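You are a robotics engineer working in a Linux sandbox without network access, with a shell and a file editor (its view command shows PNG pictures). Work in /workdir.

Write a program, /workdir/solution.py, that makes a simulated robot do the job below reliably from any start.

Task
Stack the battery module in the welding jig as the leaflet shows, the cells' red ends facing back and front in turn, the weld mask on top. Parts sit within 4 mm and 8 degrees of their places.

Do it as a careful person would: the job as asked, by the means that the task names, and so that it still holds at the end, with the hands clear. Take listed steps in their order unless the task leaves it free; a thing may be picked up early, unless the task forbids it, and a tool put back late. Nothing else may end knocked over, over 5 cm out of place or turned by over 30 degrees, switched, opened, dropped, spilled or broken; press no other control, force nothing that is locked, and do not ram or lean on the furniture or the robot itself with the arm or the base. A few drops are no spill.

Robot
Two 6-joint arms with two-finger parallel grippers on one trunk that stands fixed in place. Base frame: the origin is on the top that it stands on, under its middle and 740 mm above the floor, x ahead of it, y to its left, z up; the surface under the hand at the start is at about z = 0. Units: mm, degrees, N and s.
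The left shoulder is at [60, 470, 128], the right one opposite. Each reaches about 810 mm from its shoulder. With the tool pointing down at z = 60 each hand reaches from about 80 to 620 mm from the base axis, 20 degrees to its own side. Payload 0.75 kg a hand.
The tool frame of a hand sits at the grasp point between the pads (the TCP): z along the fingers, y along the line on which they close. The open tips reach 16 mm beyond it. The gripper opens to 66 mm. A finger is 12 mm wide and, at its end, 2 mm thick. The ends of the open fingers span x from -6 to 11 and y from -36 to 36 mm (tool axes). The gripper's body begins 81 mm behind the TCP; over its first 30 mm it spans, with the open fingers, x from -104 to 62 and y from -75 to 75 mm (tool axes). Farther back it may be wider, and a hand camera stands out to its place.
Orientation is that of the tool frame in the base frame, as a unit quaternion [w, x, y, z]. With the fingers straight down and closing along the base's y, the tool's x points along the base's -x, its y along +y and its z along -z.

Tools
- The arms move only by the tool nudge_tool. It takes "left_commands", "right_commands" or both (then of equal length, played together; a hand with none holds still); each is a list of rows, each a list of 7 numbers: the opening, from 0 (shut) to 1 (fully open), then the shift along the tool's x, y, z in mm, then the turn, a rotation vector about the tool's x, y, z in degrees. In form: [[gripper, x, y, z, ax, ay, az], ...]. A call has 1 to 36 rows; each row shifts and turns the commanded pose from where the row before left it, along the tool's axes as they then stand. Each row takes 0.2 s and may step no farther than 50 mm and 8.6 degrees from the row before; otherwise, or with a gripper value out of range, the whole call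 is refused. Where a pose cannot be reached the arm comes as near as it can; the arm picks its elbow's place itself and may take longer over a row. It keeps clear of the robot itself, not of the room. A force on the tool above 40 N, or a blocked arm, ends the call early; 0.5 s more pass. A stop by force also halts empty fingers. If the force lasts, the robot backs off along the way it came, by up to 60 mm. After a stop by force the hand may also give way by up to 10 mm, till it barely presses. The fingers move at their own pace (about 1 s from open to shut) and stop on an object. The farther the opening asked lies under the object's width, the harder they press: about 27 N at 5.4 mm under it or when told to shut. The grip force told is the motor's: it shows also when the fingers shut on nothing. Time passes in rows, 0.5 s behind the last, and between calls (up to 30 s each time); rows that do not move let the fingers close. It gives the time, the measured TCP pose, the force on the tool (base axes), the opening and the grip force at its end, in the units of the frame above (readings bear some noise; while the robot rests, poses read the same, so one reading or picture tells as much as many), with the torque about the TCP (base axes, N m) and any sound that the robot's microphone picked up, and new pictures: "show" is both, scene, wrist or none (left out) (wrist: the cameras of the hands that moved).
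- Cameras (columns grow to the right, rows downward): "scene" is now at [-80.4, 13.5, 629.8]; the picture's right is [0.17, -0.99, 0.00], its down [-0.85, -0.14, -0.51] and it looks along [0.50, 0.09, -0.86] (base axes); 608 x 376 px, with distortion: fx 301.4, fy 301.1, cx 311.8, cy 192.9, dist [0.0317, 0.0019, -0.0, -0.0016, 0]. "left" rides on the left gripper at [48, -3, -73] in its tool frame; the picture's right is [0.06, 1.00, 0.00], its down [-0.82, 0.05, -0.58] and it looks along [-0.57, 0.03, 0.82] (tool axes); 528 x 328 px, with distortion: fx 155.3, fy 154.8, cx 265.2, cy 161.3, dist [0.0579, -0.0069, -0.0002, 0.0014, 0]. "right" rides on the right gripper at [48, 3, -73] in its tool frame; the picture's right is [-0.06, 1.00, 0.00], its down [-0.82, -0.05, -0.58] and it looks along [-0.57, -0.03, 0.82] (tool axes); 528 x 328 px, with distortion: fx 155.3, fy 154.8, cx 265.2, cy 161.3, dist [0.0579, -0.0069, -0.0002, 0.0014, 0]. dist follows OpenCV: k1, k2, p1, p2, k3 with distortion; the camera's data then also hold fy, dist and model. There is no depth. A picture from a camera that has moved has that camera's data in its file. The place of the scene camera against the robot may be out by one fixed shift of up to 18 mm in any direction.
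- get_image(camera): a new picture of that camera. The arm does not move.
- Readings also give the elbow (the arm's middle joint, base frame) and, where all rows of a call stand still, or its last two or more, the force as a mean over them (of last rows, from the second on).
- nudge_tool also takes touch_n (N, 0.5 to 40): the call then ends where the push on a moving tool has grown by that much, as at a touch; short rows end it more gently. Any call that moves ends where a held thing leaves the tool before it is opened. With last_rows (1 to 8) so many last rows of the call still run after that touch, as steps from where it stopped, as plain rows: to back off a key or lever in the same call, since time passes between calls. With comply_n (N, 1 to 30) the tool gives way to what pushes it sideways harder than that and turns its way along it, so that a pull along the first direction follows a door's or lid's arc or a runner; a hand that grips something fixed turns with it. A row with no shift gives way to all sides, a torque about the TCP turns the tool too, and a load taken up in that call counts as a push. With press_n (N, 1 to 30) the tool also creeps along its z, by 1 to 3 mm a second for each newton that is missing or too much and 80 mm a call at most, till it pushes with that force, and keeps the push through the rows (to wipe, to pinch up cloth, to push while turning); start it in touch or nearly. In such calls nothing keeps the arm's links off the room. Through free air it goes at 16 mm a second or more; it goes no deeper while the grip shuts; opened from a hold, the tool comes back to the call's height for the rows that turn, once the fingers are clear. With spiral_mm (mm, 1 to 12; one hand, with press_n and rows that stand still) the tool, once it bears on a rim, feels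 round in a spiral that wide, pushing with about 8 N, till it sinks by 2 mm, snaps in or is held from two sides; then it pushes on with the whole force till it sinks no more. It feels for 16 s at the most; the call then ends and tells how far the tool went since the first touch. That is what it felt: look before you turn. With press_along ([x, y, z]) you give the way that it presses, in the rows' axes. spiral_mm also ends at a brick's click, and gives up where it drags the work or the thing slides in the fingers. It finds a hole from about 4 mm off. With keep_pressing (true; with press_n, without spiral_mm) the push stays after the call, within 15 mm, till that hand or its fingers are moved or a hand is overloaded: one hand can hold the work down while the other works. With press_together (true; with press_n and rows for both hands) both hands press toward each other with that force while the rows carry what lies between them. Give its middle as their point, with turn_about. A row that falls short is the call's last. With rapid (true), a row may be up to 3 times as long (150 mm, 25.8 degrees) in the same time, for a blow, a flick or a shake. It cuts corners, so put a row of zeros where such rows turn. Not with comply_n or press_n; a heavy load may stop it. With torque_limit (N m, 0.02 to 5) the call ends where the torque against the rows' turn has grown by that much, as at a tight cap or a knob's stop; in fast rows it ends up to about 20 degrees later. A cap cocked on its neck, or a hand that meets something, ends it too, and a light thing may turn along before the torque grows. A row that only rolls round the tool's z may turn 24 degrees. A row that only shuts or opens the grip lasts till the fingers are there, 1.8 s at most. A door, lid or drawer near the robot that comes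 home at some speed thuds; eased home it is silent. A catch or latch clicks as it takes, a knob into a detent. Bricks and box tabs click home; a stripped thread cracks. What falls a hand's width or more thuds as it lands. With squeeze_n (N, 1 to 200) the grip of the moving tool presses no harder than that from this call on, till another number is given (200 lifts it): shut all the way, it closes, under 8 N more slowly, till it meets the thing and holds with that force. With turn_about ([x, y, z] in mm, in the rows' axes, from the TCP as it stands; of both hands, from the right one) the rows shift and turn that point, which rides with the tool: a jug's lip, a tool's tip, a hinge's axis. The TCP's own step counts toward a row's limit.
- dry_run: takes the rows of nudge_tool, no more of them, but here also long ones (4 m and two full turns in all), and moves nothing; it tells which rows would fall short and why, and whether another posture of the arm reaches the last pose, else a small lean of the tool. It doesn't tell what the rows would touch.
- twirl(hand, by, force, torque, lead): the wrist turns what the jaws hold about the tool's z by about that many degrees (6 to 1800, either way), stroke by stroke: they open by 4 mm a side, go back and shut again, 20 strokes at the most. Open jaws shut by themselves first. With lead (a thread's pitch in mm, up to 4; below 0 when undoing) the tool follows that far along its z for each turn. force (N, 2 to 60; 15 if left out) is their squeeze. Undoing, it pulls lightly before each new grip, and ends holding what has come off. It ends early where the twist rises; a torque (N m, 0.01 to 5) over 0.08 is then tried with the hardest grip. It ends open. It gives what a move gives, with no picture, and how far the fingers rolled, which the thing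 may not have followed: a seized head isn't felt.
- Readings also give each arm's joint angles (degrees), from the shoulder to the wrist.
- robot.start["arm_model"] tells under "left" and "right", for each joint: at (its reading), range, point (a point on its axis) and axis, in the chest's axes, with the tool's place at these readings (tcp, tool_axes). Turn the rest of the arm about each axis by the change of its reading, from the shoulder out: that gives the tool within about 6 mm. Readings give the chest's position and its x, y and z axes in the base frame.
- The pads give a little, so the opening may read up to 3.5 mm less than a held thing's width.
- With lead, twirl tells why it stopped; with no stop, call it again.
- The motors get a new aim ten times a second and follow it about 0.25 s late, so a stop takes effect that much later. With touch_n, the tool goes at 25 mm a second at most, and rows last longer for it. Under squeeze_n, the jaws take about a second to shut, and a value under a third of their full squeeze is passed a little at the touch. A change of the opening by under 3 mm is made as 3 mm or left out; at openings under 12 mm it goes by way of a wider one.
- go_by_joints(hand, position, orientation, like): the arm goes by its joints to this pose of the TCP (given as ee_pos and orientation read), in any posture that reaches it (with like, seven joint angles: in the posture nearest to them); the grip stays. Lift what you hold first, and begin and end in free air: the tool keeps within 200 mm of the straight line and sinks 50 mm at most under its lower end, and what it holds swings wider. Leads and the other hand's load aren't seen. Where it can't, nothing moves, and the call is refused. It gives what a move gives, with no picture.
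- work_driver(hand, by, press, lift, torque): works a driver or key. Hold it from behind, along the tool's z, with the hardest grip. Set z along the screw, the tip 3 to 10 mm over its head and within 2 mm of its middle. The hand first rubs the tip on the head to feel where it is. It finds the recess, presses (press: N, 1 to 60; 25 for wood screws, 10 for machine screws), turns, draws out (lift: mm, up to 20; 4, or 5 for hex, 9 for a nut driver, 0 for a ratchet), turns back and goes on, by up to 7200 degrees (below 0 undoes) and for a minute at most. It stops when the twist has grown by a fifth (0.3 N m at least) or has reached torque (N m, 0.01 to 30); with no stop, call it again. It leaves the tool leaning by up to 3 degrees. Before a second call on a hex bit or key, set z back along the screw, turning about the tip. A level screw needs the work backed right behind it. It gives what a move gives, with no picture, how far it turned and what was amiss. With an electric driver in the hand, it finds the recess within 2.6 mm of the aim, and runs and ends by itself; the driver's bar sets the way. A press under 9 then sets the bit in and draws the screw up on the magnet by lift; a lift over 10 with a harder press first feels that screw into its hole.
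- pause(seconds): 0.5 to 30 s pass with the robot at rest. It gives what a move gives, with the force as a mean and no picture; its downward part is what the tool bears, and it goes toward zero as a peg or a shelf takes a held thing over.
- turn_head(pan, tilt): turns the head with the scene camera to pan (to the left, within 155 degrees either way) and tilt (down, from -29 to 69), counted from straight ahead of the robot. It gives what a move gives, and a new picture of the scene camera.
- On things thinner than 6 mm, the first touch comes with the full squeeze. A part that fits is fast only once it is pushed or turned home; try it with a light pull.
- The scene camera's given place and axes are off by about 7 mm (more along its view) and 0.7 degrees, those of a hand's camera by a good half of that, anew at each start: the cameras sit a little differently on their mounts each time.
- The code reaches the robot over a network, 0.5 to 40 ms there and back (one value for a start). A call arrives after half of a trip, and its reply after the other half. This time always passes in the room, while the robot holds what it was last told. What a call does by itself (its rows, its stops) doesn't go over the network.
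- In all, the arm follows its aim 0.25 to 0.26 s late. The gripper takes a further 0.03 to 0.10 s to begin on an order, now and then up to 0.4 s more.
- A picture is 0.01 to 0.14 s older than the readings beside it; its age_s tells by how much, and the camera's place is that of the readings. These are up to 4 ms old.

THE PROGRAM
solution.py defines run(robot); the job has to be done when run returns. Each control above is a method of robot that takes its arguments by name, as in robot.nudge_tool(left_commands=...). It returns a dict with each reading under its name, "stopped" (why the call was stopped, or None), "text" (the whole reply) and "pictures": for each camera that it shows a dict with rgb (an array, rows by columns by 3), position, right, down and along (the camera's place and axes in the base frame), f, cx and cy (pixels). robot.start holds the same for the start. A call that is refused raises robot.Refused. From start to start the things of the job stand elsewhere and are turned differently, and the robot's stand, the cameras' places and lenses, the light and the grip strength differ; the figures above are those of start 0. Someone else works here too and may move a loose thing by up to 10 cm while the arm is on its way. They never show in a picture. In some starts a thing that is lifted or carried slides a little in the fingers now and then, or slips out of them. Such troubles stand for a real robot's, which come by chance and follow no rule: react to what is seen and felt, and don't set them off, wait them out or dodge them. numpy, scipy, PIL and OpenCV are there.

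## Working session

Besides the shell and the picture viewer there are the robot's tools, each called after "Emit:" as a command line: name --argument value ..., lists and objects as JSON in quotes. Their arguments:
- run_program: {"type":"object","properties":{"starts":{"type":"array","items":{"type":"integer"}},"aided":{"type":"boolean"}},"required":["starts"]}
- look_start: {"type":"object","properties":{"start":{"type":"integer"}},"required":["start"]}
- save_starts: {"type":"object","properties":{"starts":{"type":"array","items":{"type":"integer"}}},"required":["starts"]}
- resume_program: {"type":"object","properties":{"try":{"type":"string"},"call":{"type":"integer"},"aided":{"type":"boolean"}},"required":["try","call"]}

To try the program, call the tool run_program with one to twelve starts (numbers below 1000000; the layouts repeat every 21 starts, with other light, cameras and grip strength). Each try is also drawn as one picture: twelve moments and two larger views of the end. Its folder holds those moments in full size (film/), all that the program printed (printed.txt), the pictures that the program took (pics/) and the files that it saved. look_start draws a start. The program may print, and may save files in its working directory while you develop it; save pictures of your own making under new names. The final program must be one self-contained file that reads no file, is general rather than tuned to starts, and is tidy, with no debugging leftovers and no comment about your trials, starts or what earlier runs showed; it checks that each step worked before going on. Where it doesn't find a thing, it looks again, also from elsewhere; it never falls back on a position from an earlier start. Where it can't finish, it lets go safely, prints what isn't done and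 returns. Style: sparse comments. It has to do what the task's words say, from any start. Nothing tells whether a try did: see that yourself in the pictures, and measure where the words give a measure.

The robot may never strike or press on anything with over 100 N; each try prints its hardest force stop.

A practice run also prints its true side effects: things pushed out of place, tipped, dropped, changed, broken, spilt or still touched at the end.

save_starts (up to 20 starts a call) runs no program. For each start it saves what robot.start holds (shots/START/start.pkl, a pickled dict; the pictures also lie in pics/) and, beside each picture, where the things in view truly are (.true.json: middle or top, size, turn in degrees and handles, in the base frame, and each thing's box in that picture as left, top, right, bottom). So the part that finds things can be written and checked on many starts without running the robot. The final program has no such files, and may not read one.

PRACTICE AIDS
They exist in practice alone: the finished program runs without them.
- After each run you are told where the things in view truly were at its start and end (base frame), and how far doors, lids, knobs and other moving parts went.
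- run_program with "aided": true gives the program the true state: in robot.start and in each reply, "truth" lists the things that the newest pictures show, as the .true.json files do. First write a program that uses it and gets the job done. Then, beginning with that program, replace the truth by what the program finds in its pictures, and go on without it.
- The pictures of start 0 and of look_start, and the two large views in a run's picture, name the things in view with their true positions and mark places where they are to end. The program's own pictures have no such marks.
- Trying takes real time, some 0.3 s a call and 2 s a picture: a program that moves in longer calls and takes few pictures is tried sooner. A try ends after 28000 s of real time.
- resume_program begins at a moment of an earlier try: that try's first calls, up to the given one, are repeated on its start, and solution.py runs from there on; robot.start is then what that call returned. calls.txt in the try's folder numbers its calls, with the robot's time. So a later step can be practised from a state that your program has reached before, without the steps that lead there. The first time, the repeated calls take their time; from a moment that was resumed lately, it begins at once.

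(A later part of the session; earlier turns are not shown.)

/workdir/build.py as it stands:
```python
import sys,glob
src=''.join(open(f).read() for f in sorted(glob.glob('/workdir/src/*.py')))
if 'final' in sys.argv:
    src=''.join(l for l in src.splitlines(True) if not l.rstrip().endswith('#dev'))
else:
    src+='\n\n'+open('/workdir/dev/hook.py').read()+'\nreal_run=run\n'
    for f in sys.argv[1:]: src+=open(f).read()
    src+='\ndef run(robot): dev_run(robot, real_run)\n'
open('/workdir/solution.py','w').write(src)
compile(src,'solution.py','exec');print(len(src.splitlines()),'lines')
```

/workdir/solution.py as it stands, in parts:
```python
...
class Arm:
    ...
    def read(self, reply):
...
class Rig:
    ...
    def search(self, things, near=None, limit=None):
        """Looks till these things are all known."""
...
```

```bash
cd /workdir; cat src/a_geom.py src/c_view.py; sed -n 290,340p src/g_world.py
```

```text
import contextlib
import heapq
import itertools
import re

import cv2
import numpy as np
from scipy.spatial.transform import Rotation

RAD = np.pi / 180
UP = np.array([0, 0, 1.0])


# ---------------------------------------------------------------- geometry

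def rot(vec):
    return cv2.Rodrigues(np.asarray(vec, float) * RAD)[0]


def rotvec(R):
    return Rotation.from_matrix(R).as_rotvec(degrees=True)


def pose(p=(0, 0, 0), R=None, yaw=0.0):
    T = np.eye(4)
    T[:3, :3] = rot([0, 0, yaw]) if R is None else R
    T[:3, 3] = p
    return T


def inv(T):
    return pose(-T[:3, :3].T @ T[:3, 3], T[:3, :3].T)


def apply(T, X):
    return np.asarray(X, float) @ T[:3, :3].T + T[:3, 3]


def twist(x):
    return pose(x[:3], rot(x[3:]))


def untwist(T):
    return np.r_[T[:3, 3], rotvec(T[:3, :3])]


def skew(v):
    return np.array([[0, -v[2], v[1]], [v[2], 0, -v[0]], [-v[1], v[0], 0.0]])


def adjoint(T):
    R = T[:3, :3]
    return np.block([[R, skew(T[:3, 3]) @ R * RAD], [np.zeros((3, 3)), R]])


def spread(sigmas, frame=None):
    """Covariance of a small motion (mm, degrees) whose sigmas are given in `frame`."""
    A = np.diag(np.asarray(sigmas, float))
    if frame is not None:
        A = adjoint(frame) @ A
    return A @ A.T


def yaw_of(T):
    return np.degrees(np.arctan2(T[1, 0] - T[0, 1], T[0, 0] + T[1, 1]))


def wrap(a, period=360):
    return (a + period / 2) % period - period / 2


def flat(T, z=None):
    return pose([T[0, 3], T[1, 3], T[2, 3] if z is None else z], yaw=yaw_of(T))


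def tilt_of(T):
    return np.degrees(np.arccos(np.clip(T[2, 2], -1, 1)))


def upright(T):
    return tilt_of(T) < 7


def norm(v, axis=None):
    return np.linalg.norm(v, axis=axis)


def unit(v):
    return v / (norm(v) + 1e-9)


def rigid(R):
    u, _, v = np.linalg.svd(np.asarray(R, float))
    return u @ v


def ramp(x, a, b):
    return np.clip((x - a) / (b - a), 0, 1)


def square(middle, half):
    return middle[0] - half, middle[0] + half, middle[1] - half, middle[1] + half


def way_out(tool, level=.4):
    """The way up along which open fingers slide off what is between them; straight up if they close about level."""
    return UP if abs(tool[2, 1]) < level else unit(UP - tool[2, 1] * tool[:3, 1])


def raised(T, height, up=UP):
    return pose(height * up) @ T


# ---------------------------------------------------------------- pictures

FLIPS = np.array([np.diag(d) for d in ((1, 1, 1), (-1, -1, 1), (1, -1, -1), (-1, 1, -1))])


class View:
    """One picture; T is the camera's pose as far as it is known."""

    def __init__(self, pic):
        self.f = np.array([pic['f'], pic.get('fy', pic['f'])])
        self.c = np.array([pic['cx'], pic['cy']])
        self.dist = np.array(pic.get('dist', [0] * 5), float)
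        self.T = pose(pic['position'], rigid(np.array([pic['right'], pic['down'], pic['along']]).T))
        rgb = np.asarray(pic['rgb'], np.float32)
        self.h, self.w = rgb.shape[:2]
        self.hidden, self.mount, self.width = np.zeros((self.h, self.w), np.uint8), np.eye(4), 0.0
        px = rgb[::3, ::3].reshape(-1, 3)
        level = px.mean(1)
        grey = px[(level > np.percentile(level, 55)) & (level < 240) & (np.ptp(px, axis=1) < .3 * level)]
        self.rgb = rgb * (160 / np.maximum(np.median(grey if len(grey) > 50 else px, axis=0), 20)).astype(np.float32)
        smooth = cv2.GaussianBlur(self.rgb, (0, 0), .6)
        self.gx = cv2.Scharr(smooth, -1, 1, 0) / 32
        self.gy = cv2.Scharr(smooth, -1, 0, 1) / 32
        self.tints = None

    def project(self, X):
        z = np.maximum(X[..., 2], 1e-3)
        x, y = np.clip(X[..., 0] / z, -2.4, 2.4), np.clip(X[..., 1] / z, -2.4, 2.4)
        k1, k2, p1, p2, k3 = self.dist
        r = x * x + y * y
        s = np.minimum(r, 5.0)
        g = 1 + s * (k1 + s * (k2 + s * k3))
        return np.stack([x * g + 2 * p1 * x * y + p2 * (r + 2 * x * x),
                         y * g + p1 * (r + 2 * y * y) + 2 * p2 * x * y], -1) * self.f + self.c

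    def pixels(self, X):
        return self.project(apply(inv(self.T), X))

    def rays(self, uv):
        uv = np.asarray(uv, float).reshape(-1, 2)
        d = np.c_[(uv - self.c) / self.f, np.ones(len(uv))]
        for _ in range(12):
            d[:, :2] += .85 * (uv - self.project(d)) / self.f
        return d @ self.T[:3, :3].T

    def on_level(self, uv, z):
        d = self.rays(uv)
        return self.T[:3, 3] + d * ((z - self.T[2, 3]) / np.minimum(d[:, 2], -1e-3))[:, None]

    def between_fingers(self, C):
        X = apply(self.mount, C)
        return (np.abs(X[:, 1]) < self.width / 2 + .9) & (X[:, 2] < 8)

    def inside(self, uv, in_front=False):
        u, v = uv[..., 0], uv[..., 1]
        ok = (u > 3) & (v > 3) & (u < self.w - 4) & (v < self.h - 4)
        return ok & (in_front | (self.hidden[np.where(ok, v + .5, 0).astype(int), np.where(ok, u + .5, 0).astype(int)] == 0))

    @staticmethod
    def sample(image, uv):
        m = np.ascontiguousarray(uv.reshape(len(uv), -1, 2), np.float32)
        out = cv2.remap(image, m, None, cv2.INTER_LINEAR, borderMode=cv2.BORDER_REPLICATE)
        return out.reshape(uv.shape[:-1] + image.shape[2:])

    def tint(self, name):
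        """How much each pixel shows of a tint, from 0 to 1."""
        if self.tints is None:
            r, g, b = cv2.split(cv2.GaussianBlur(self.rgb, (0, 0), .6))
            grey, green = (r + g + b) / 3, (g - b) / (np.abs(r - b) + 3)
            warm = ramp((r - b) / (r + 25), .17, .33)
            level = cv2.medianBlur(np.clip(grey, 0, 255).astype(np.uint8), 11).astype(np.float32)
            rough = cv2.GaussianBlur(np.abs(grey - level) / (level + 30), (0, 0), 1.2)
            calm = max(np.percentile(rough, 30), .004)
            self.tints = {
                'blue': ramp((b - r) / (b + 25), .12, .3), 'warm': warm, 'yellow': warm * ramp(green, .52, .64),
                'orange': warm * ramp(green, .62, .52) * ramp(green, .06, .18), 'red': warm * ramp(green, .24, .1),
                'dark': ramp(np.maximum(r, b), 115, 80), 'busy': ramp(rough, 2.5 * calm, 2.5 * calm + .025)}
        return self.tints[name]

    def filled(self, name):
        """The same, with the holes in it and the copper on it."""
        disc, tint = cv2.getStructuringElement(cv2.MORPH_ELLIPSE, (13, 13)), self.tint(name)
        return cv2.morphologyEx(np.maximum(tint, np.minimum(self.tint('warm'), cv2.dilate(tint, disc))), cv2.MORPH_CLOSE, disc)


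class Edges:
    """The edge samples of a shape that a view shows when the shape has pose T in the camera's frame."""

    def __init__(self, view, shape, T, others=(), idx=None):
        self.view = view
        eye = inv(T)[:3, 3]
        sight = eye - shape.point
        side = np.cross(shape.along, sight)
        side /= norm(side, 1)[:, None] + 1e-9
        side *= np.sign((side * shape.out).sum(1) + 1e-6 * shape.radius + 1e-9)[:, None]
        crease = ((shape.out * sight > 0).sum(1) > 1) & (np.abs(shape.out).sum(1) > 1.9)
        out = np.where(crease[:, None], shape.out * .71, side)
        X = shape.point + (out - shape.out) * np.abs(shape.radius)[:, None]
        C = apply(T, X)
        uv = view.project(C)
        if idx is None:
            idx = np.flatnonzero((C[:, 2] > 8) & view.inside(uv, view.between_fingers(C)))
            idx = idx[(idx < shape.under) | (eye[2] < X[idx, 2])]
            if not shape.hollow:
                idx = idx[~blocked(eye, (X + .9 * shape.out * shape.radius[:, None])[idx], shape.boxes)]
            for other, To in others:
                back = inv(To)
                idx = idx[~blocked(back[:3, 3], apply(back, C[idx]), other.boxes, .3)]
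        X, C, uv, out = X[idx], C[idx], uv[idx], out[idx]
        D = np.stack([(view.project(C + .05 * T[:3, i]) - uv) / .05 for i in range(3)], -1)
        t = np.einsum('nij,nj->ni', D, shape.along[idx])
        stretch = norm(t, 1) + 1e-9
        n = np.c_[t[:, 1], -t[:, 0]] / stretch[:, None]
        n *= np.where(np.einsum('ni,nij,nj->n', n, D, out) < 0, -1, 1)[:, None]
        self.kind = np.where(crease[idx], ANY, shape.kind[idx])
        self.weight = shape.weight[idx] * np.minimum(1, stretch * shape.step / 2.5) * np.where(crease[idx], .4, 1)
        self.J2 = np.concatenate([D, np.cross(X[:, None], D) * RAD], 2)
        self.J = np.einsum('ni,nij->nj', n, self.J2)
        self.idx, self.X, self.uv, self.n = idx, X, uv, n

    def response(self, uv, keep=slice(None)):
        """Strength of the expected edge at uv (samples by places by 2)."""
        n, kind = self.n[keep].astype(np.float32), self.kind[keep]
        gx, gy = View.sample(self.view.gx, uv), View.sample(self.view.gy, uv)
        nx, ny = n[:, 0, None, None], n[:, 1, None, None]
        across, beside = gx * nx + gy * ny, gx * ny - gy * nx
        w = CHANNEL[kind][:, None]
        free = (kind == ANY)[:, None]
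        a = np.where(free, np.sqrt((across ** 2).mean(2)), -(across * w).sum(2))
        b = np.where(free, np.sqrt((beside ** 2).mean(2)), np.abs((beside * w).sum(2)))
        return np.maximum(a, 0), b

    def match(self, reach):
        """Offset along each normal to the likeliest edge, and how sure it is."""
        s = np.arange(-np.ceil(reach.max() + 1), np.ceil(reach.max() + 1) + .1, .5)
        a, b = self.response(self.uv[:, None] + s[None, :, None] * self.n[:, None])
        a = cv2.GaussianBlur(a.astype(np.float32), (5, 1), .8)
        mid = a[:, 1:-1]
        good = np.maximum(mid - .8 * b[:, 1:-1] - 1, 0)
        sure = good / (good + 4) * ((mid > a[:, :-2]) & (mid >= a[:, 2:]))
        k = (sure * np.exp(-2 * (s[1:-1] / reach[:, None]) ** 2)).argmax(1)
        i = np.arange(len(k))
        lo, top, hi = a[i, k], a[i, k + 1], a[i, k + 2]
        d = s[k + 1] + .25 * np.clip((hi - lo) / np.maximum(2 * top - lo - hi, 1e-6), -1, 1)
        return d, sure[i, k] * (np.abs(d) < reach)


def seeds(view, shape, guess, prior, others=(), count=4):
    """The best poses on a grid over the prior, with their scores."""
    e = Edges(view, shape, guess, others)
    if len(e.uv) < 8:
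        return []
    keep = np.unique(np.linspace(0, len(e.uv) - 1, 220).astype(int))
    L = np.linalg.cholesky(prior + 1e-8 * np.eye(6))
    _, sv, V = np.linalg.svd((e.J2[keep] @ L).reshape(-1, 6) / np.sqrt(len(keep)), full_matrices=False)
    pitch = 1.3
    while np.prod(2 * np.floor(2.8 * sv / pitch) + 1) > 8000:
        pitch *= 1.1
    axes = [np.arange(-m, m + 1) * pitch / s for m, s in zip(np.floor(2.8 * sv / pitch), np.maximum(sv, 1e-6))]
    grid = np.stack(np.meshgrid(*axes, indexing='ij'), -1).reshape(-1, 6)
    grid = grid[norm(grid, 1) < 3.3]
    x = grid @ V @ L.T
    shift = np.moveaxis(e.J2[keep] @ x.T, 1, 2).astype(np.float32)
    a, b = e.response(e.uv[keep, None] + shift, keep)
    good = np.maximum(a - .8 * b - 1, 0)
    score = e.weight[keep] @ (good / (good + 4)) / e.weight[keep].sum() - .004 * (grid ** 2).sum(1)
    found = []
    while len(found) < count and score.max() > -1:
        k = score.argmax()
        found.append((score[k], guess @ twist(x[k])))
        score[np.sqrt(((shift - shift[:, k:k + 1]) ** 2).sum(2).mean(0)) < 2.2 * pitch] = -1
    return found


class Fit:
    """Pose T of a shape in the camera's frame, refined on its edges from a guess with covariance `prior`."""

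    def __init__(self, view, shape, guess, prior, others=(), wide=True):
        self.view, self.shape, self.guess, self.others = view, shape, guess, others
        self.prior = prior + 1e-8 * np.eye(6)
        self.T, self.cov, self.score, self.seen = guess, self.prior, 0.0, 0.0
        starts = [T for _, T in seeds(view, shape, guess, prior, others)] if wide else [guess]
        tried = [t for t in map(self.refine, starts) if t]
        if tried:
            _, self.T, self.cov, self.score, self.seen, self.edges, self.offset = max(tried, key=lambda t: t[0])

    def evidence(self):
        return (self.score - .25) * self.seen

    def refine(self, T):
        info = np.linalg.inv(self.prior)
        for reach in (4.0, 3.0, 2.2, 1.8, 1.5, 1.5):
            e = Edges(self.view, self.shape, T, self.others, None if reach in (4.0, 1.8) else idx)
            idx = e.idx
            if len(idx) < 8:
                return None
            d, sure = e.match(np.full(len(idx), reach))
            x0, x = untwist(inv(self.guess) @ T), np.zeros(6)
            for _ in range(3):
                w = e.weight * sure / (1 + ((d - e.J @ x) / (.3 * reach)) ** 2)
                w *= min(1, 150 / (w.sum() + 1e-6)) / .7 ** 2
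                H = e.J.T @ (e.J * w[:, None]) + info
                x = np.linalg.solve(H, e.J.T @ (w * d) - info @ x0)
            T = T @ twist(x)
        r = d - e.J @ x
        seen = e.weight.sum()
        score = (e.weight * sure * np.exp(-.5 * (r / .6) ** 2)).sum() / seen
        return score - .003 * (x0 @ info @ x0), T, np.linalg.inv(H), score, seen, e, np.where(sure > .2, r, np.nan)


def hunt(view, shape, guesses, prior, others=(), merit=lambda fit: fit.score * min(1, fit.seen / 30)):
    """The best fit around any of several guesses."""
    found = sorted((s for T in guesses for s in seeds(view, shape, T, prior, others, 2)), key=lambda s: -s[0])
    fits = [Fit(view, shape, T, prior, others, wide=False) for _, T in found[:8]]
    return max(fits, key=merit, default=None)


def likeness(view, marks, T):
    """How well the colours agree with the marks of a shape at pose T: 1 at best."""
    uv = view.pixels(apply(T, [m[:3] for m in marks]))
    shown = [(m[4], View.sample(view.tint(m[3]), p[None])[0]) for m, p, ok in zip(marks, uv, view.inside(uv)) if ok]
    return sum(w * tint for w, tint in shown) / max(sum(w for w, _ in shown if w > 0), .1)


def coverage(view, maps, shape, p, R):
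    """For many poses of a shape's middle: the solid angle over which its skin's colours are borne out, and the whole."""
    point, normal, tint, shows = (np.array(column) for column in zip(*shape.skin))
    turns = (view.T[:3, :3].T @ R).transpose(0, 2, 1)
    C = point @ turns + apply(inv(view.T), p)[:, None]
    area = np.maximum(-(normal @ turns * C).sum(2), 0) / np.maximum(norm(C, 2), 180) ** 3
    uv = view.project(C)
    found = sum(View.sample(maps[name], uv) * (tint == name) for name in maps)
    return (area * np.where(shows, found, -np.maximum(found, 0))).sum(1), (area * shows).sum(1) + 1e-6


def tumble(views, maps, shape, relief, count=3000):
    """The score and pose in which a shape's skin best covers its colours, resting on the relief in any way that it can."""
    random = np.random.default_rng(0)
    hull = np.concatenate([shape.corners.reshape(-1, 3) - shape.middle, [patch[0] for patch in shape.skin[::2]]])

    def scores(p, R):
        return sum(np.array(coverage(view, m, shape, p, R)) for view, m in zip(views, maps))

    spots = np.argwhere(maps[0][shape.skin[0][2]] > .5)[:, ::-1]
    if len(spots) < 40:
        return 0.0, np.eye(4)
    p = views[0].on_level(random.choice(spots, count), random.uniform(0, 110, count))
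    R = Rotation.from_quat(random.normal(size=(count, 4))).as_matrix()
    for size in np.geomspace(25, .7, 18):
        R[(R[:, 2, 2] < -.4) & (not shape.overturns)] *= [1, -1, -1]
        p[:, 2] += np.clip(0, *relief(p[:, None] + hull @ R.transpose(0, 2, 1)))
        best = np.argsort(-scores(p, R)[0])[:count // 10].repeat(10)
        step = random.normal(size=(count, 6)) * size * (np.arange(count) % 10 > 0)[:, None]
        flip = FLIPS[random.integers(4, size=count) * (np.arange(count) % 10 > 7)]
        p, R = p[best] + .6 * step[:, :3], R[best] @ flip @ Rotation.from_rotvec(step[:, 3:] * RAD).as_matrix()
    agree, whole = scores(p[:1].repeat(4, 0), R[0] @ FLIPS)
    k = np.argmax(agree / whole + .001 * (R[0] @ FLIPS)[:, 2, 2])
    return agree[k] / whole[k], pose(p[0], R[0] @ FLIPS[k]) @ pose(-shape.middle)


def sweep(view, marks, area, yaws, free=1, count=1, pitch=3.0):
    """Poses on the table, in the area (x0, x1, y0, y1), at which the colours agree best with the marks, with their scores."""
    pad = int(max(np.hypot(*m[:2]) for m in marks) / pitch) + 2
    xs, ys = (np.arange(a - pad * pitch, b + (pad + 1) * pitch, pitch) for a, b in (area[:2], area[2:]))
    nx, ny = len(xs) - 2 * pad, len(ys) - 2 * pad
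    layers = {}
    for z in {m[2] for m in marks}:
        C = apply(inv(view.T), np.stack(np.meshgrid(xs, ys, [z], indexing='ij'), -1)[:, :, 0])
        uv = view.project(C)
        shown = view.inside(uv) & (C[..., 2] > 10)
        for tint in {m[3] for m in marks if m[2] == z}:
            layers[z, tint] = View.sample(view.tint(tint) * free, uv) * shown
    best, turn = np.full((nx, ny), -9, np.float32), np.zeros((nx, ny))
    for yaw in yaws:
        total = np.zeros((nx, ny), np.float32)
        shifts = np.round(apply(pose(yaw=yaw), [m[:3] for m in marks])[:, :2] / pitch).astype(int) + pad
        for (i, j), (_, _, z, tint, weight) in zip(shifts, marks):
            total += np.float32(weight) * layers[z, tint][i:i + nx, j:j + ny]
        turn[total > best] = yaw
        best = np.maximum(best, total)
    found, r, full = [], int(30 / pitch), sum(m[4] for m in marks if m[4] > 0)
    for _ in range(count):
        i, j = np.unravel_index(best.argmax(), best.shape)
        found.append((float(best[i, j]) / full, pose([xs[i + pad], ys[j + pad], 0], yaw=turn[i, j])))
        best[max(i - r, 0):i + r + 1, max(j - r, 0):j + r + 1] = -9
    return found
    def freedom(q):
        return gap(q) + .1 * arm.chain.fk(q)[2, 3]

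    def climb(q):
        """Small random steps out of a narrow place."""
        for step in random.normal(size=(250, 6)) * [3, 3, 4, 2, 4, 4]:
            if arm.chain.allows(q + step) and min(gap(q + step), gap(q + step / 2)) > least and freedom(q + step) > freedom(q):
                q = q + step
                yield q

    for _ in range(3):
        way = shortest(nodes, [arm.chain.fk(q)[:3, 3] for q in nodes], gap, least, barred)
        if way:
            return way
        nodes += [*list(climb(arm.q))[:40:2], *list(climb(goal))[:40:2]]


def shortest(nodes, places, gap, least, barred):
    """The cheapest way from the first node to the second, with a toll on narrow gaps."""
    def length(i, j):
        return max(norm(places[i] - places[j]), 2.5 * np.abs(nodes[i] - nodes[j]).max())

    def toll(i, j):
        n, total = int(length(i, j) / 12) + 1, 0.0
        for k in sorted(range(1, n + 1), key=lambda k: (k * .618) % 1):
            room = gap(nodes[i] + (nodes[j] - nodes[i]) * k / n)
            if room < least:
                return np.inf
            total += max(0, 30 - room) ** 2 / 6
        return np.inf if barred(np.linspace(nodes[i], nodes[j], min(n, 30) + 1)[1:]).any() else total

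    queue, came = [(0.0, 0.0, 0, 0, True)], {}
    while queue:
        guess, cost, i, j, checked = heapq.heappop(queue)
        if j in came or guess == np.inf:
            continue
        if not checked:
            extra = toll(i, j)
            heapq.heappush(queue, (guess + extra, cost + extra, i, j, True))
            continue
        came[j] = i
        if j == 1:
            way = [1]
            while came[way[-1]]:
                way.append(came[way[-1]])
            return [nodes[k] for k in reversed(way)]
        for k in set(range(len(nodes))) - set(came):
            c = cost + length(j, k) + 15
            heapq.heappush(queue, (c + length(k, 1), c, j, k, False))
```

```bash
cd /workdir; python build.py final; awk 'length>132{print FILENAME":"FNR": "length}' solution.py | wc -l; awk 'length>120' solution.py | wc -l; awk 'length>140{print FNR": "$0}' solution.py; python - <<'E'
import ast,re,collections
src=open('/workdir/solution.py').read()
t=ast.parse(src)
names=collections.Counter(re.findall(r'[A-Za-z_]\w*',src))
print([n for n,c in names.items() if c==1 and (re.search(r'def %s\b|class %s\b|^%s\b|self\.%s\b'%(n,n,n,n),src,re.M))])
print([n for n,c in names.items() if c==1 and n.isupper()])
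# attributes only stored
st=collections.Counter(n.attr for n in ast.walk(t) if isinstance(n,ast.Attribute) and isinstance(n.ctx,ast.Store))
ld=collections.Counter(n.attr for n in ast.walk(t) if isinstance(n,ast.Attribute) and isinstance(n.ctx,ast.Load))
print('stored only',[a for a in st if a not in ld])
for f in ast.walk(t):
    if isinstance(f,ast.FunctionDef):
        s={n.id for n in ast.walk(f) if isinstance(n,ast.Name) and isinstance(n.ctx,ast.Store)}|{a.arg for a in f.args.args}
        l={n.id for n in ast.walk(f) if isinstance(n,ast.Name) and isinstance(n.ctx,ast.Load)}
        u=s-l-{'_','self'}
        if u: print(f.name,u)
E
grep -n "note\|CALLS\|checkpoint" solution.py
```

```text
2310 lines
28
79
944:                                 ((.6, -.4, 16.1), (-20.3, 4.9, -44.8), (-1, 0, 0), 2), ((6.2, 7.4, -55.2), (17.9, 7.65, -55.1), (0, 0, 1), 1),
945:                                 ((12.4, 6.3, -43.9), (20.2, 7.3, -52.3), (-1, 0, 0), 1), ((8.5, 5.5, -29.9), (11.2, 5.9, -41.6), (-1, 0, 0), 1)):
1317:                 others = [Fit(n.view, n.shape, n.guess @ move, n.prior + loose / 2, n.others).evidence() - n.evidence() for n in nears if n is not near]
1371:             tints = {name: view.filled(name) if thing.shape.overturns else view.tint(name) for name in {patch[2] for patch in thing.shape.skin}}
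1390:             poses = [T, *(T @ middle @ move @ inv(middle) for e in (-1, 1) for move in (pose([0, e * PITCH, 0]), pose(R=rot([0, e * 12, 0]))))]
1643:                         ways.append((norm(eye - point) + 60 * hidden + 500 * alike + abs(turn) / 6 + abs(slant) / 2 + norm(way) / 20, arm, T))
1956:             free = sorted((y for y in SLOTS if all(abs(y - other) > 10 for other in taken)), key=lambda y: abs(y + self.belief[self.jig][1, 3]))
1966:             poses = (pose([x, y, 0], yaw=yaw) @ rest for x, y in spots[::stride] for yaw in range(0, thing.shape.period if upright(rest) else 360, 45))
['__getitem__']
['INTER_LINEAR', 'BORDER_REPLICATE', 'MORPH_ELLIPSE', 'MORPH_CLOSE']
stored only ['X', 'edges']
rack_shape {'x'}
camera {'view'}
```

```bash
cd /workdir; for f in src/*.py; do awk -v f=$f 'length>126 && $0 !~ /#dev$/ {print f":"FNR":"$0}' $f; done | cut -c5-; grep -n "\.X\b\|\.edges\|\.offset\b" src/c_view.py src/g_world.py dev/hook.py | head
```

```text
b_shape.py:68:        """Covers the first box with patches, seen from its middle; `colour` gives the tint of a place and whether it shows."""
b_shape.py:88:    def done(self, period=360, grips=(), holds=None, hollow=False, need=.42, lies=(), ups=(*np.eye(3), *-np.eye(3)), repeats=()):
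c_view.py:85:        return cv2.morphologyEx(np.maximum(tint, np.minimum(self.tint('warm'), cv2.dilate(tint, disc))), cv2.MORPH_CLOSE, disc)
d_models.py:22:    A skew grip, for tight spots, comes in rolled and turned, at the pose `approach`, and lets the closing fingers turn the part.
d_models.py:43:    return [Grip(pose([0, spot, tips + 5 * abs(np.sin(lean * RAD))], rot([0, 0, closing + flip]) @ rot([0, -lean, 0]) @ DOWN) @ pose(-TIPS),
d_models.py:77:    ways += rescue_grips(2, [(0, 0, 7.5)], (0, 2), **across) + rescue_grips(1, [(0, 0, 1)], (1, 4, 7), 2, thick=48, gap=60, release=56)
d_models.py:135:        ways += rescue_grips(0, [(0, 0, z)], (3, 9), cost, **wide) + rescue_grips(1, [(0, 0, z)], (-12, 3, 12), cost, **narrow)
d_models.py:269:    drums = [(0, 0, 49, 38), (0, 0, 32, 100)] + [(60, y, r, z) for y in (-470, 470) for r, z in ((110, 12), (66, 80), (50, 160))]
d_models.py:287:          'tray': tray_shape(), 'rack': rack_shape(), 'leaflet': leaflet_shape(), 'table': table_shape(), 'stand': stand_shape()}
e_kin.py:41:        for n, centre, weight in ((2, points[1:3].mean(0), 8), (3, points[[2, 4]].mean(0), 7.5), (6, apply(T, [-10, 0, -120]), 9)):
f_arm.py:31:        for a, b, out, step in (((10, 1.5, 15.9), (18.4, 20.1, -26.8), (1, 0, 0), 2), ((8, -.1, 16.3), (1.8, -.4, 15.3), (0, 0, 1), 1),
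f_arm.py:32:                                ((.6, -.4, 16.1), (-20.3, 4.9, -44.8), (-1, 0, 0), 2), ((6.2, 7.4, -55.2), (17.9, 7.65, -55.1), (0, 0, 1), 1),
f_arm.py:33:                                ((12.4, 6.3, -43.9), (20.2, 7.3, -52.3), (-1, 0, 0), 1), ((8.5, 5.5, -29.9), (11.2, 5.9, -41.6), (-1, 0, 0), 1)):
f_arm.py:233:            for used in ([1, 2, 4], [0, 1, 2, 4], [1, 2, 4, 5], [0, 1, 2, 4, 5], [0, 1, 2, 3, 4, 5], [0], [5], [0, 5], [0, 3, 5]):
g_world.py:116:        """Mends the estimate, and says so, if a part fits the picture better turned round or shifted by a pitch of its holes."""
g_world.py:119:        gains = [Fit(view, shape, fit.T @ move, fit.prior, fit.others, wide=False).score - fit.score - margin for move, margin in moves]
g_world.py:135:                others = [Fit(n.view, n.shape, n.guess @ move, n.prior + loose / 2, n.others).evidence() - n.evidence() for n in nears if n is not near]
g_world.py:157:                X = np.concatenate([np.linspace(box[a], box[a | bit], 8) for a in range(8) for bit in (1, 2, 4) if not a & bit])
g_world.py:166:        for box in sorted((box for t in self.known() for box in apply(self.where(t), t.shape.corners)), key=lambda box: box[:, 2].max()):
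g_world.py:167:            cv2.fillConvexPoly(heights, cv2.convexHull(np.round((box[:, :2] - corner) / pitch).astype(np.int32)), box[:, 2].max())
g_world.py:185:            # A colour counts for the thing unless something else may have it, and its lack counts unless something may hide it.
g_world.py:190:            tints = {name: view.filled(name) if thing.shape.overturns else view.tint(name) for name in {patch[2] for patch in thing.shape.skin}}
g_world.py:191:            maps.append({name: cv2.GaussianBlur(tint * own - (1 - tint) * bare, (0, 0), 1.5) * frame for name, tint in tints.items()})
g_world.py:207:        poses = [T @ middle @ pose(R=flip) @ inv(middle) for T in poses for flip in FLIPS[:2 + 2 * shape.overturns:360 // shape.period]]
g_world.py:209:            T = best([fit.view.T @ fit.T for T in poses for fit in fits(T, (4, 4, 6, 2, 7, 2)) if fit.evidence() > 10] or poses)
g_world.py:210:            poses = [T, *(T @ middle @ move @ inv(middle) for e in (-1, 1) for move in (pose([0, e * PITCH, 0]), pose(R=rot([0, e * 12, 0]))))]
g_world.py:268:    X = [np.stack(np.meshgrid(*(np.linspace(a, b, int((b - a) / 12) + 2) for a, b in box.T)), -1).reshape(-1, 3) for box in shape.boxes]
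g_world.py:285:        shifts += [inward / norm(inward) * r + [0, 0, z] for r, z in ((40, 40), (70, 0), (70, 90), (140, 60), (140, 140), (-70, 90))]
g_world.py:296:            if arm.chain.allows(q + step) and min(gap(q + step), gap(q + step / 2)) > least and freedom(q + step) > freedom(q):
h_rig.py:32:            joints = [arm.joints_for(pose(nearer * way / norm(way)) @ raised(tool, h)) for nearer in (2, 8) for h in (rise, rise / 2, 0)]
h_rig.py:58:        way = route(arm, goal, self.clearance(arm), wary) or route(arm, goal, self.clearance(arm), lambda joints: self.barred(arm, joints))
h_rig.py:94:            poses = [T for T in (self.vantage(other, point, heading, 54, (320, 350)) for heading in headings) if T is not None]
h_rig.py:101:            cv2.fillConvexPoly(view.hidden, cv2.convexHull(np.round(view.pixels(apply(arm.tool(), part[:, :3]))).astype(np.int32)), 1)
h_rig.py:127:                        ways.append((norm(eye - point) + 60 * hidden + 500 * alike + abs(turn) / 6 + abs(slant) / 2 + norm(way) / 20, arm, T))
h_rig.py:198:        behind = [self.world.where(t)[:2, 3] * (1 + 130 / norm(self.world.where(t)[:2, 3])) for t in self.world.known() if t.shape.holds]
h_rig.py:215:            leads = [(score, kind, T) for kind, t in kinds.items() for score, T in world.leads(view, t, count=7 if kind == 'link' else 2)]
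h_rig.py:222:                    (self.examine if thing.shape.skin and (thing.handled or not thing.shape.marks) else self.inspect)(thing, T)
h_rig.py:229:            leads = [lead for score, lead in self.world.leads(view, thing, square(T[:3, 3], 40), 2) if score > .15] if view else ()
h_rig.py:238:            view = self.close_view(apply(T, shape.middle), (250, 290, 330, 220) if shape.overturns else (220, 250, 280, 320), views)
h_rig.py:245:        self.world.pin_down(views, thing, [T, *(self.world.tumble(views[k:] + views[:k], thing, area)[1] for k in range(1, len(views)))])
i_job.py:51:            heights = self.place.height + np.arange(42 if self.thing.kind == 'plate' else 22 + self.thing.shape.foot.max() // 8, 8, -4)
i_job.py:177:        for grip, arm in itertools.product((g for g in thing.shape.grips if (bool(g.skew), g.rescue) == (skew, fallen)), self.arms):
i_job.py:188:        """The best of these ways to carry a thing to a place: cost, thing, arm, grip, and the turn of one that has no front."""
i_job.py:205:            free = sorted((y for y in SLOTS if all(abs(y - other) > 10 for other in taken)), key=lambda y: abs(y + self.belief[self.jig][1, 3]))
i_job.py:215:            poses = (pose([x, y, 0], yaw=yaw) @ rest for x, y in spots[::stride] for yaw in range(0, thing.shape.period if upright(rest) else 360, 45))
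i_job.py:216:            yield from itertools.islice((Place(None, T) for T in poses if room.clearance(T, balls, floor=False) >= margin), 4 * step)
i_job.py:222:        return self.plan(thing, ways, place)[0] < 13 if upright(start) else any(grip.lean < tilt_of(start) - 35 for _, _, grip in ways)
i_job.py:225:        """Ways to push a thing with a fingertip to where a hand can take it: arm, opening, the tool's first pose, and its shift."""
i_job.py:256:            if world.see_either(view, thing, spread(doubt), spread(wide)) if wide else world.see(view, thing, need, spread(doubt)):
i_job.py:340:            beside, rise = inv(self.world.where(thing)) @ tool, shape_balls(thing.shape, self.world.where(thing))[:, 2].max() + 15
i_job.py:404:            if self.access(arm, Setting(self, arm, place, turn).tool(), place.height + 22, arm.grip.release, room) < 14 and suits(place):
i_job.py:501:                    if thing.lost and (thing.shape.holds and any(t.base is thing for t in wanted) or thing in wanted and thing.haunts):
src/c_view.py:121:        self.idx, self.X, self.uv, self.n = idx, X, uv, n
src/c_view.py:187:            _, self.T, self.cov, self.score, self.seen, self.edges, self.offset = max(tried, key=lambda t: t[0])
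dev/hook.py:12:    if hasattr(fit, 'edges'): r.update(uv=fit.edges.uv.astype('float32'), offset=fit.offset.astype('float32'))
```

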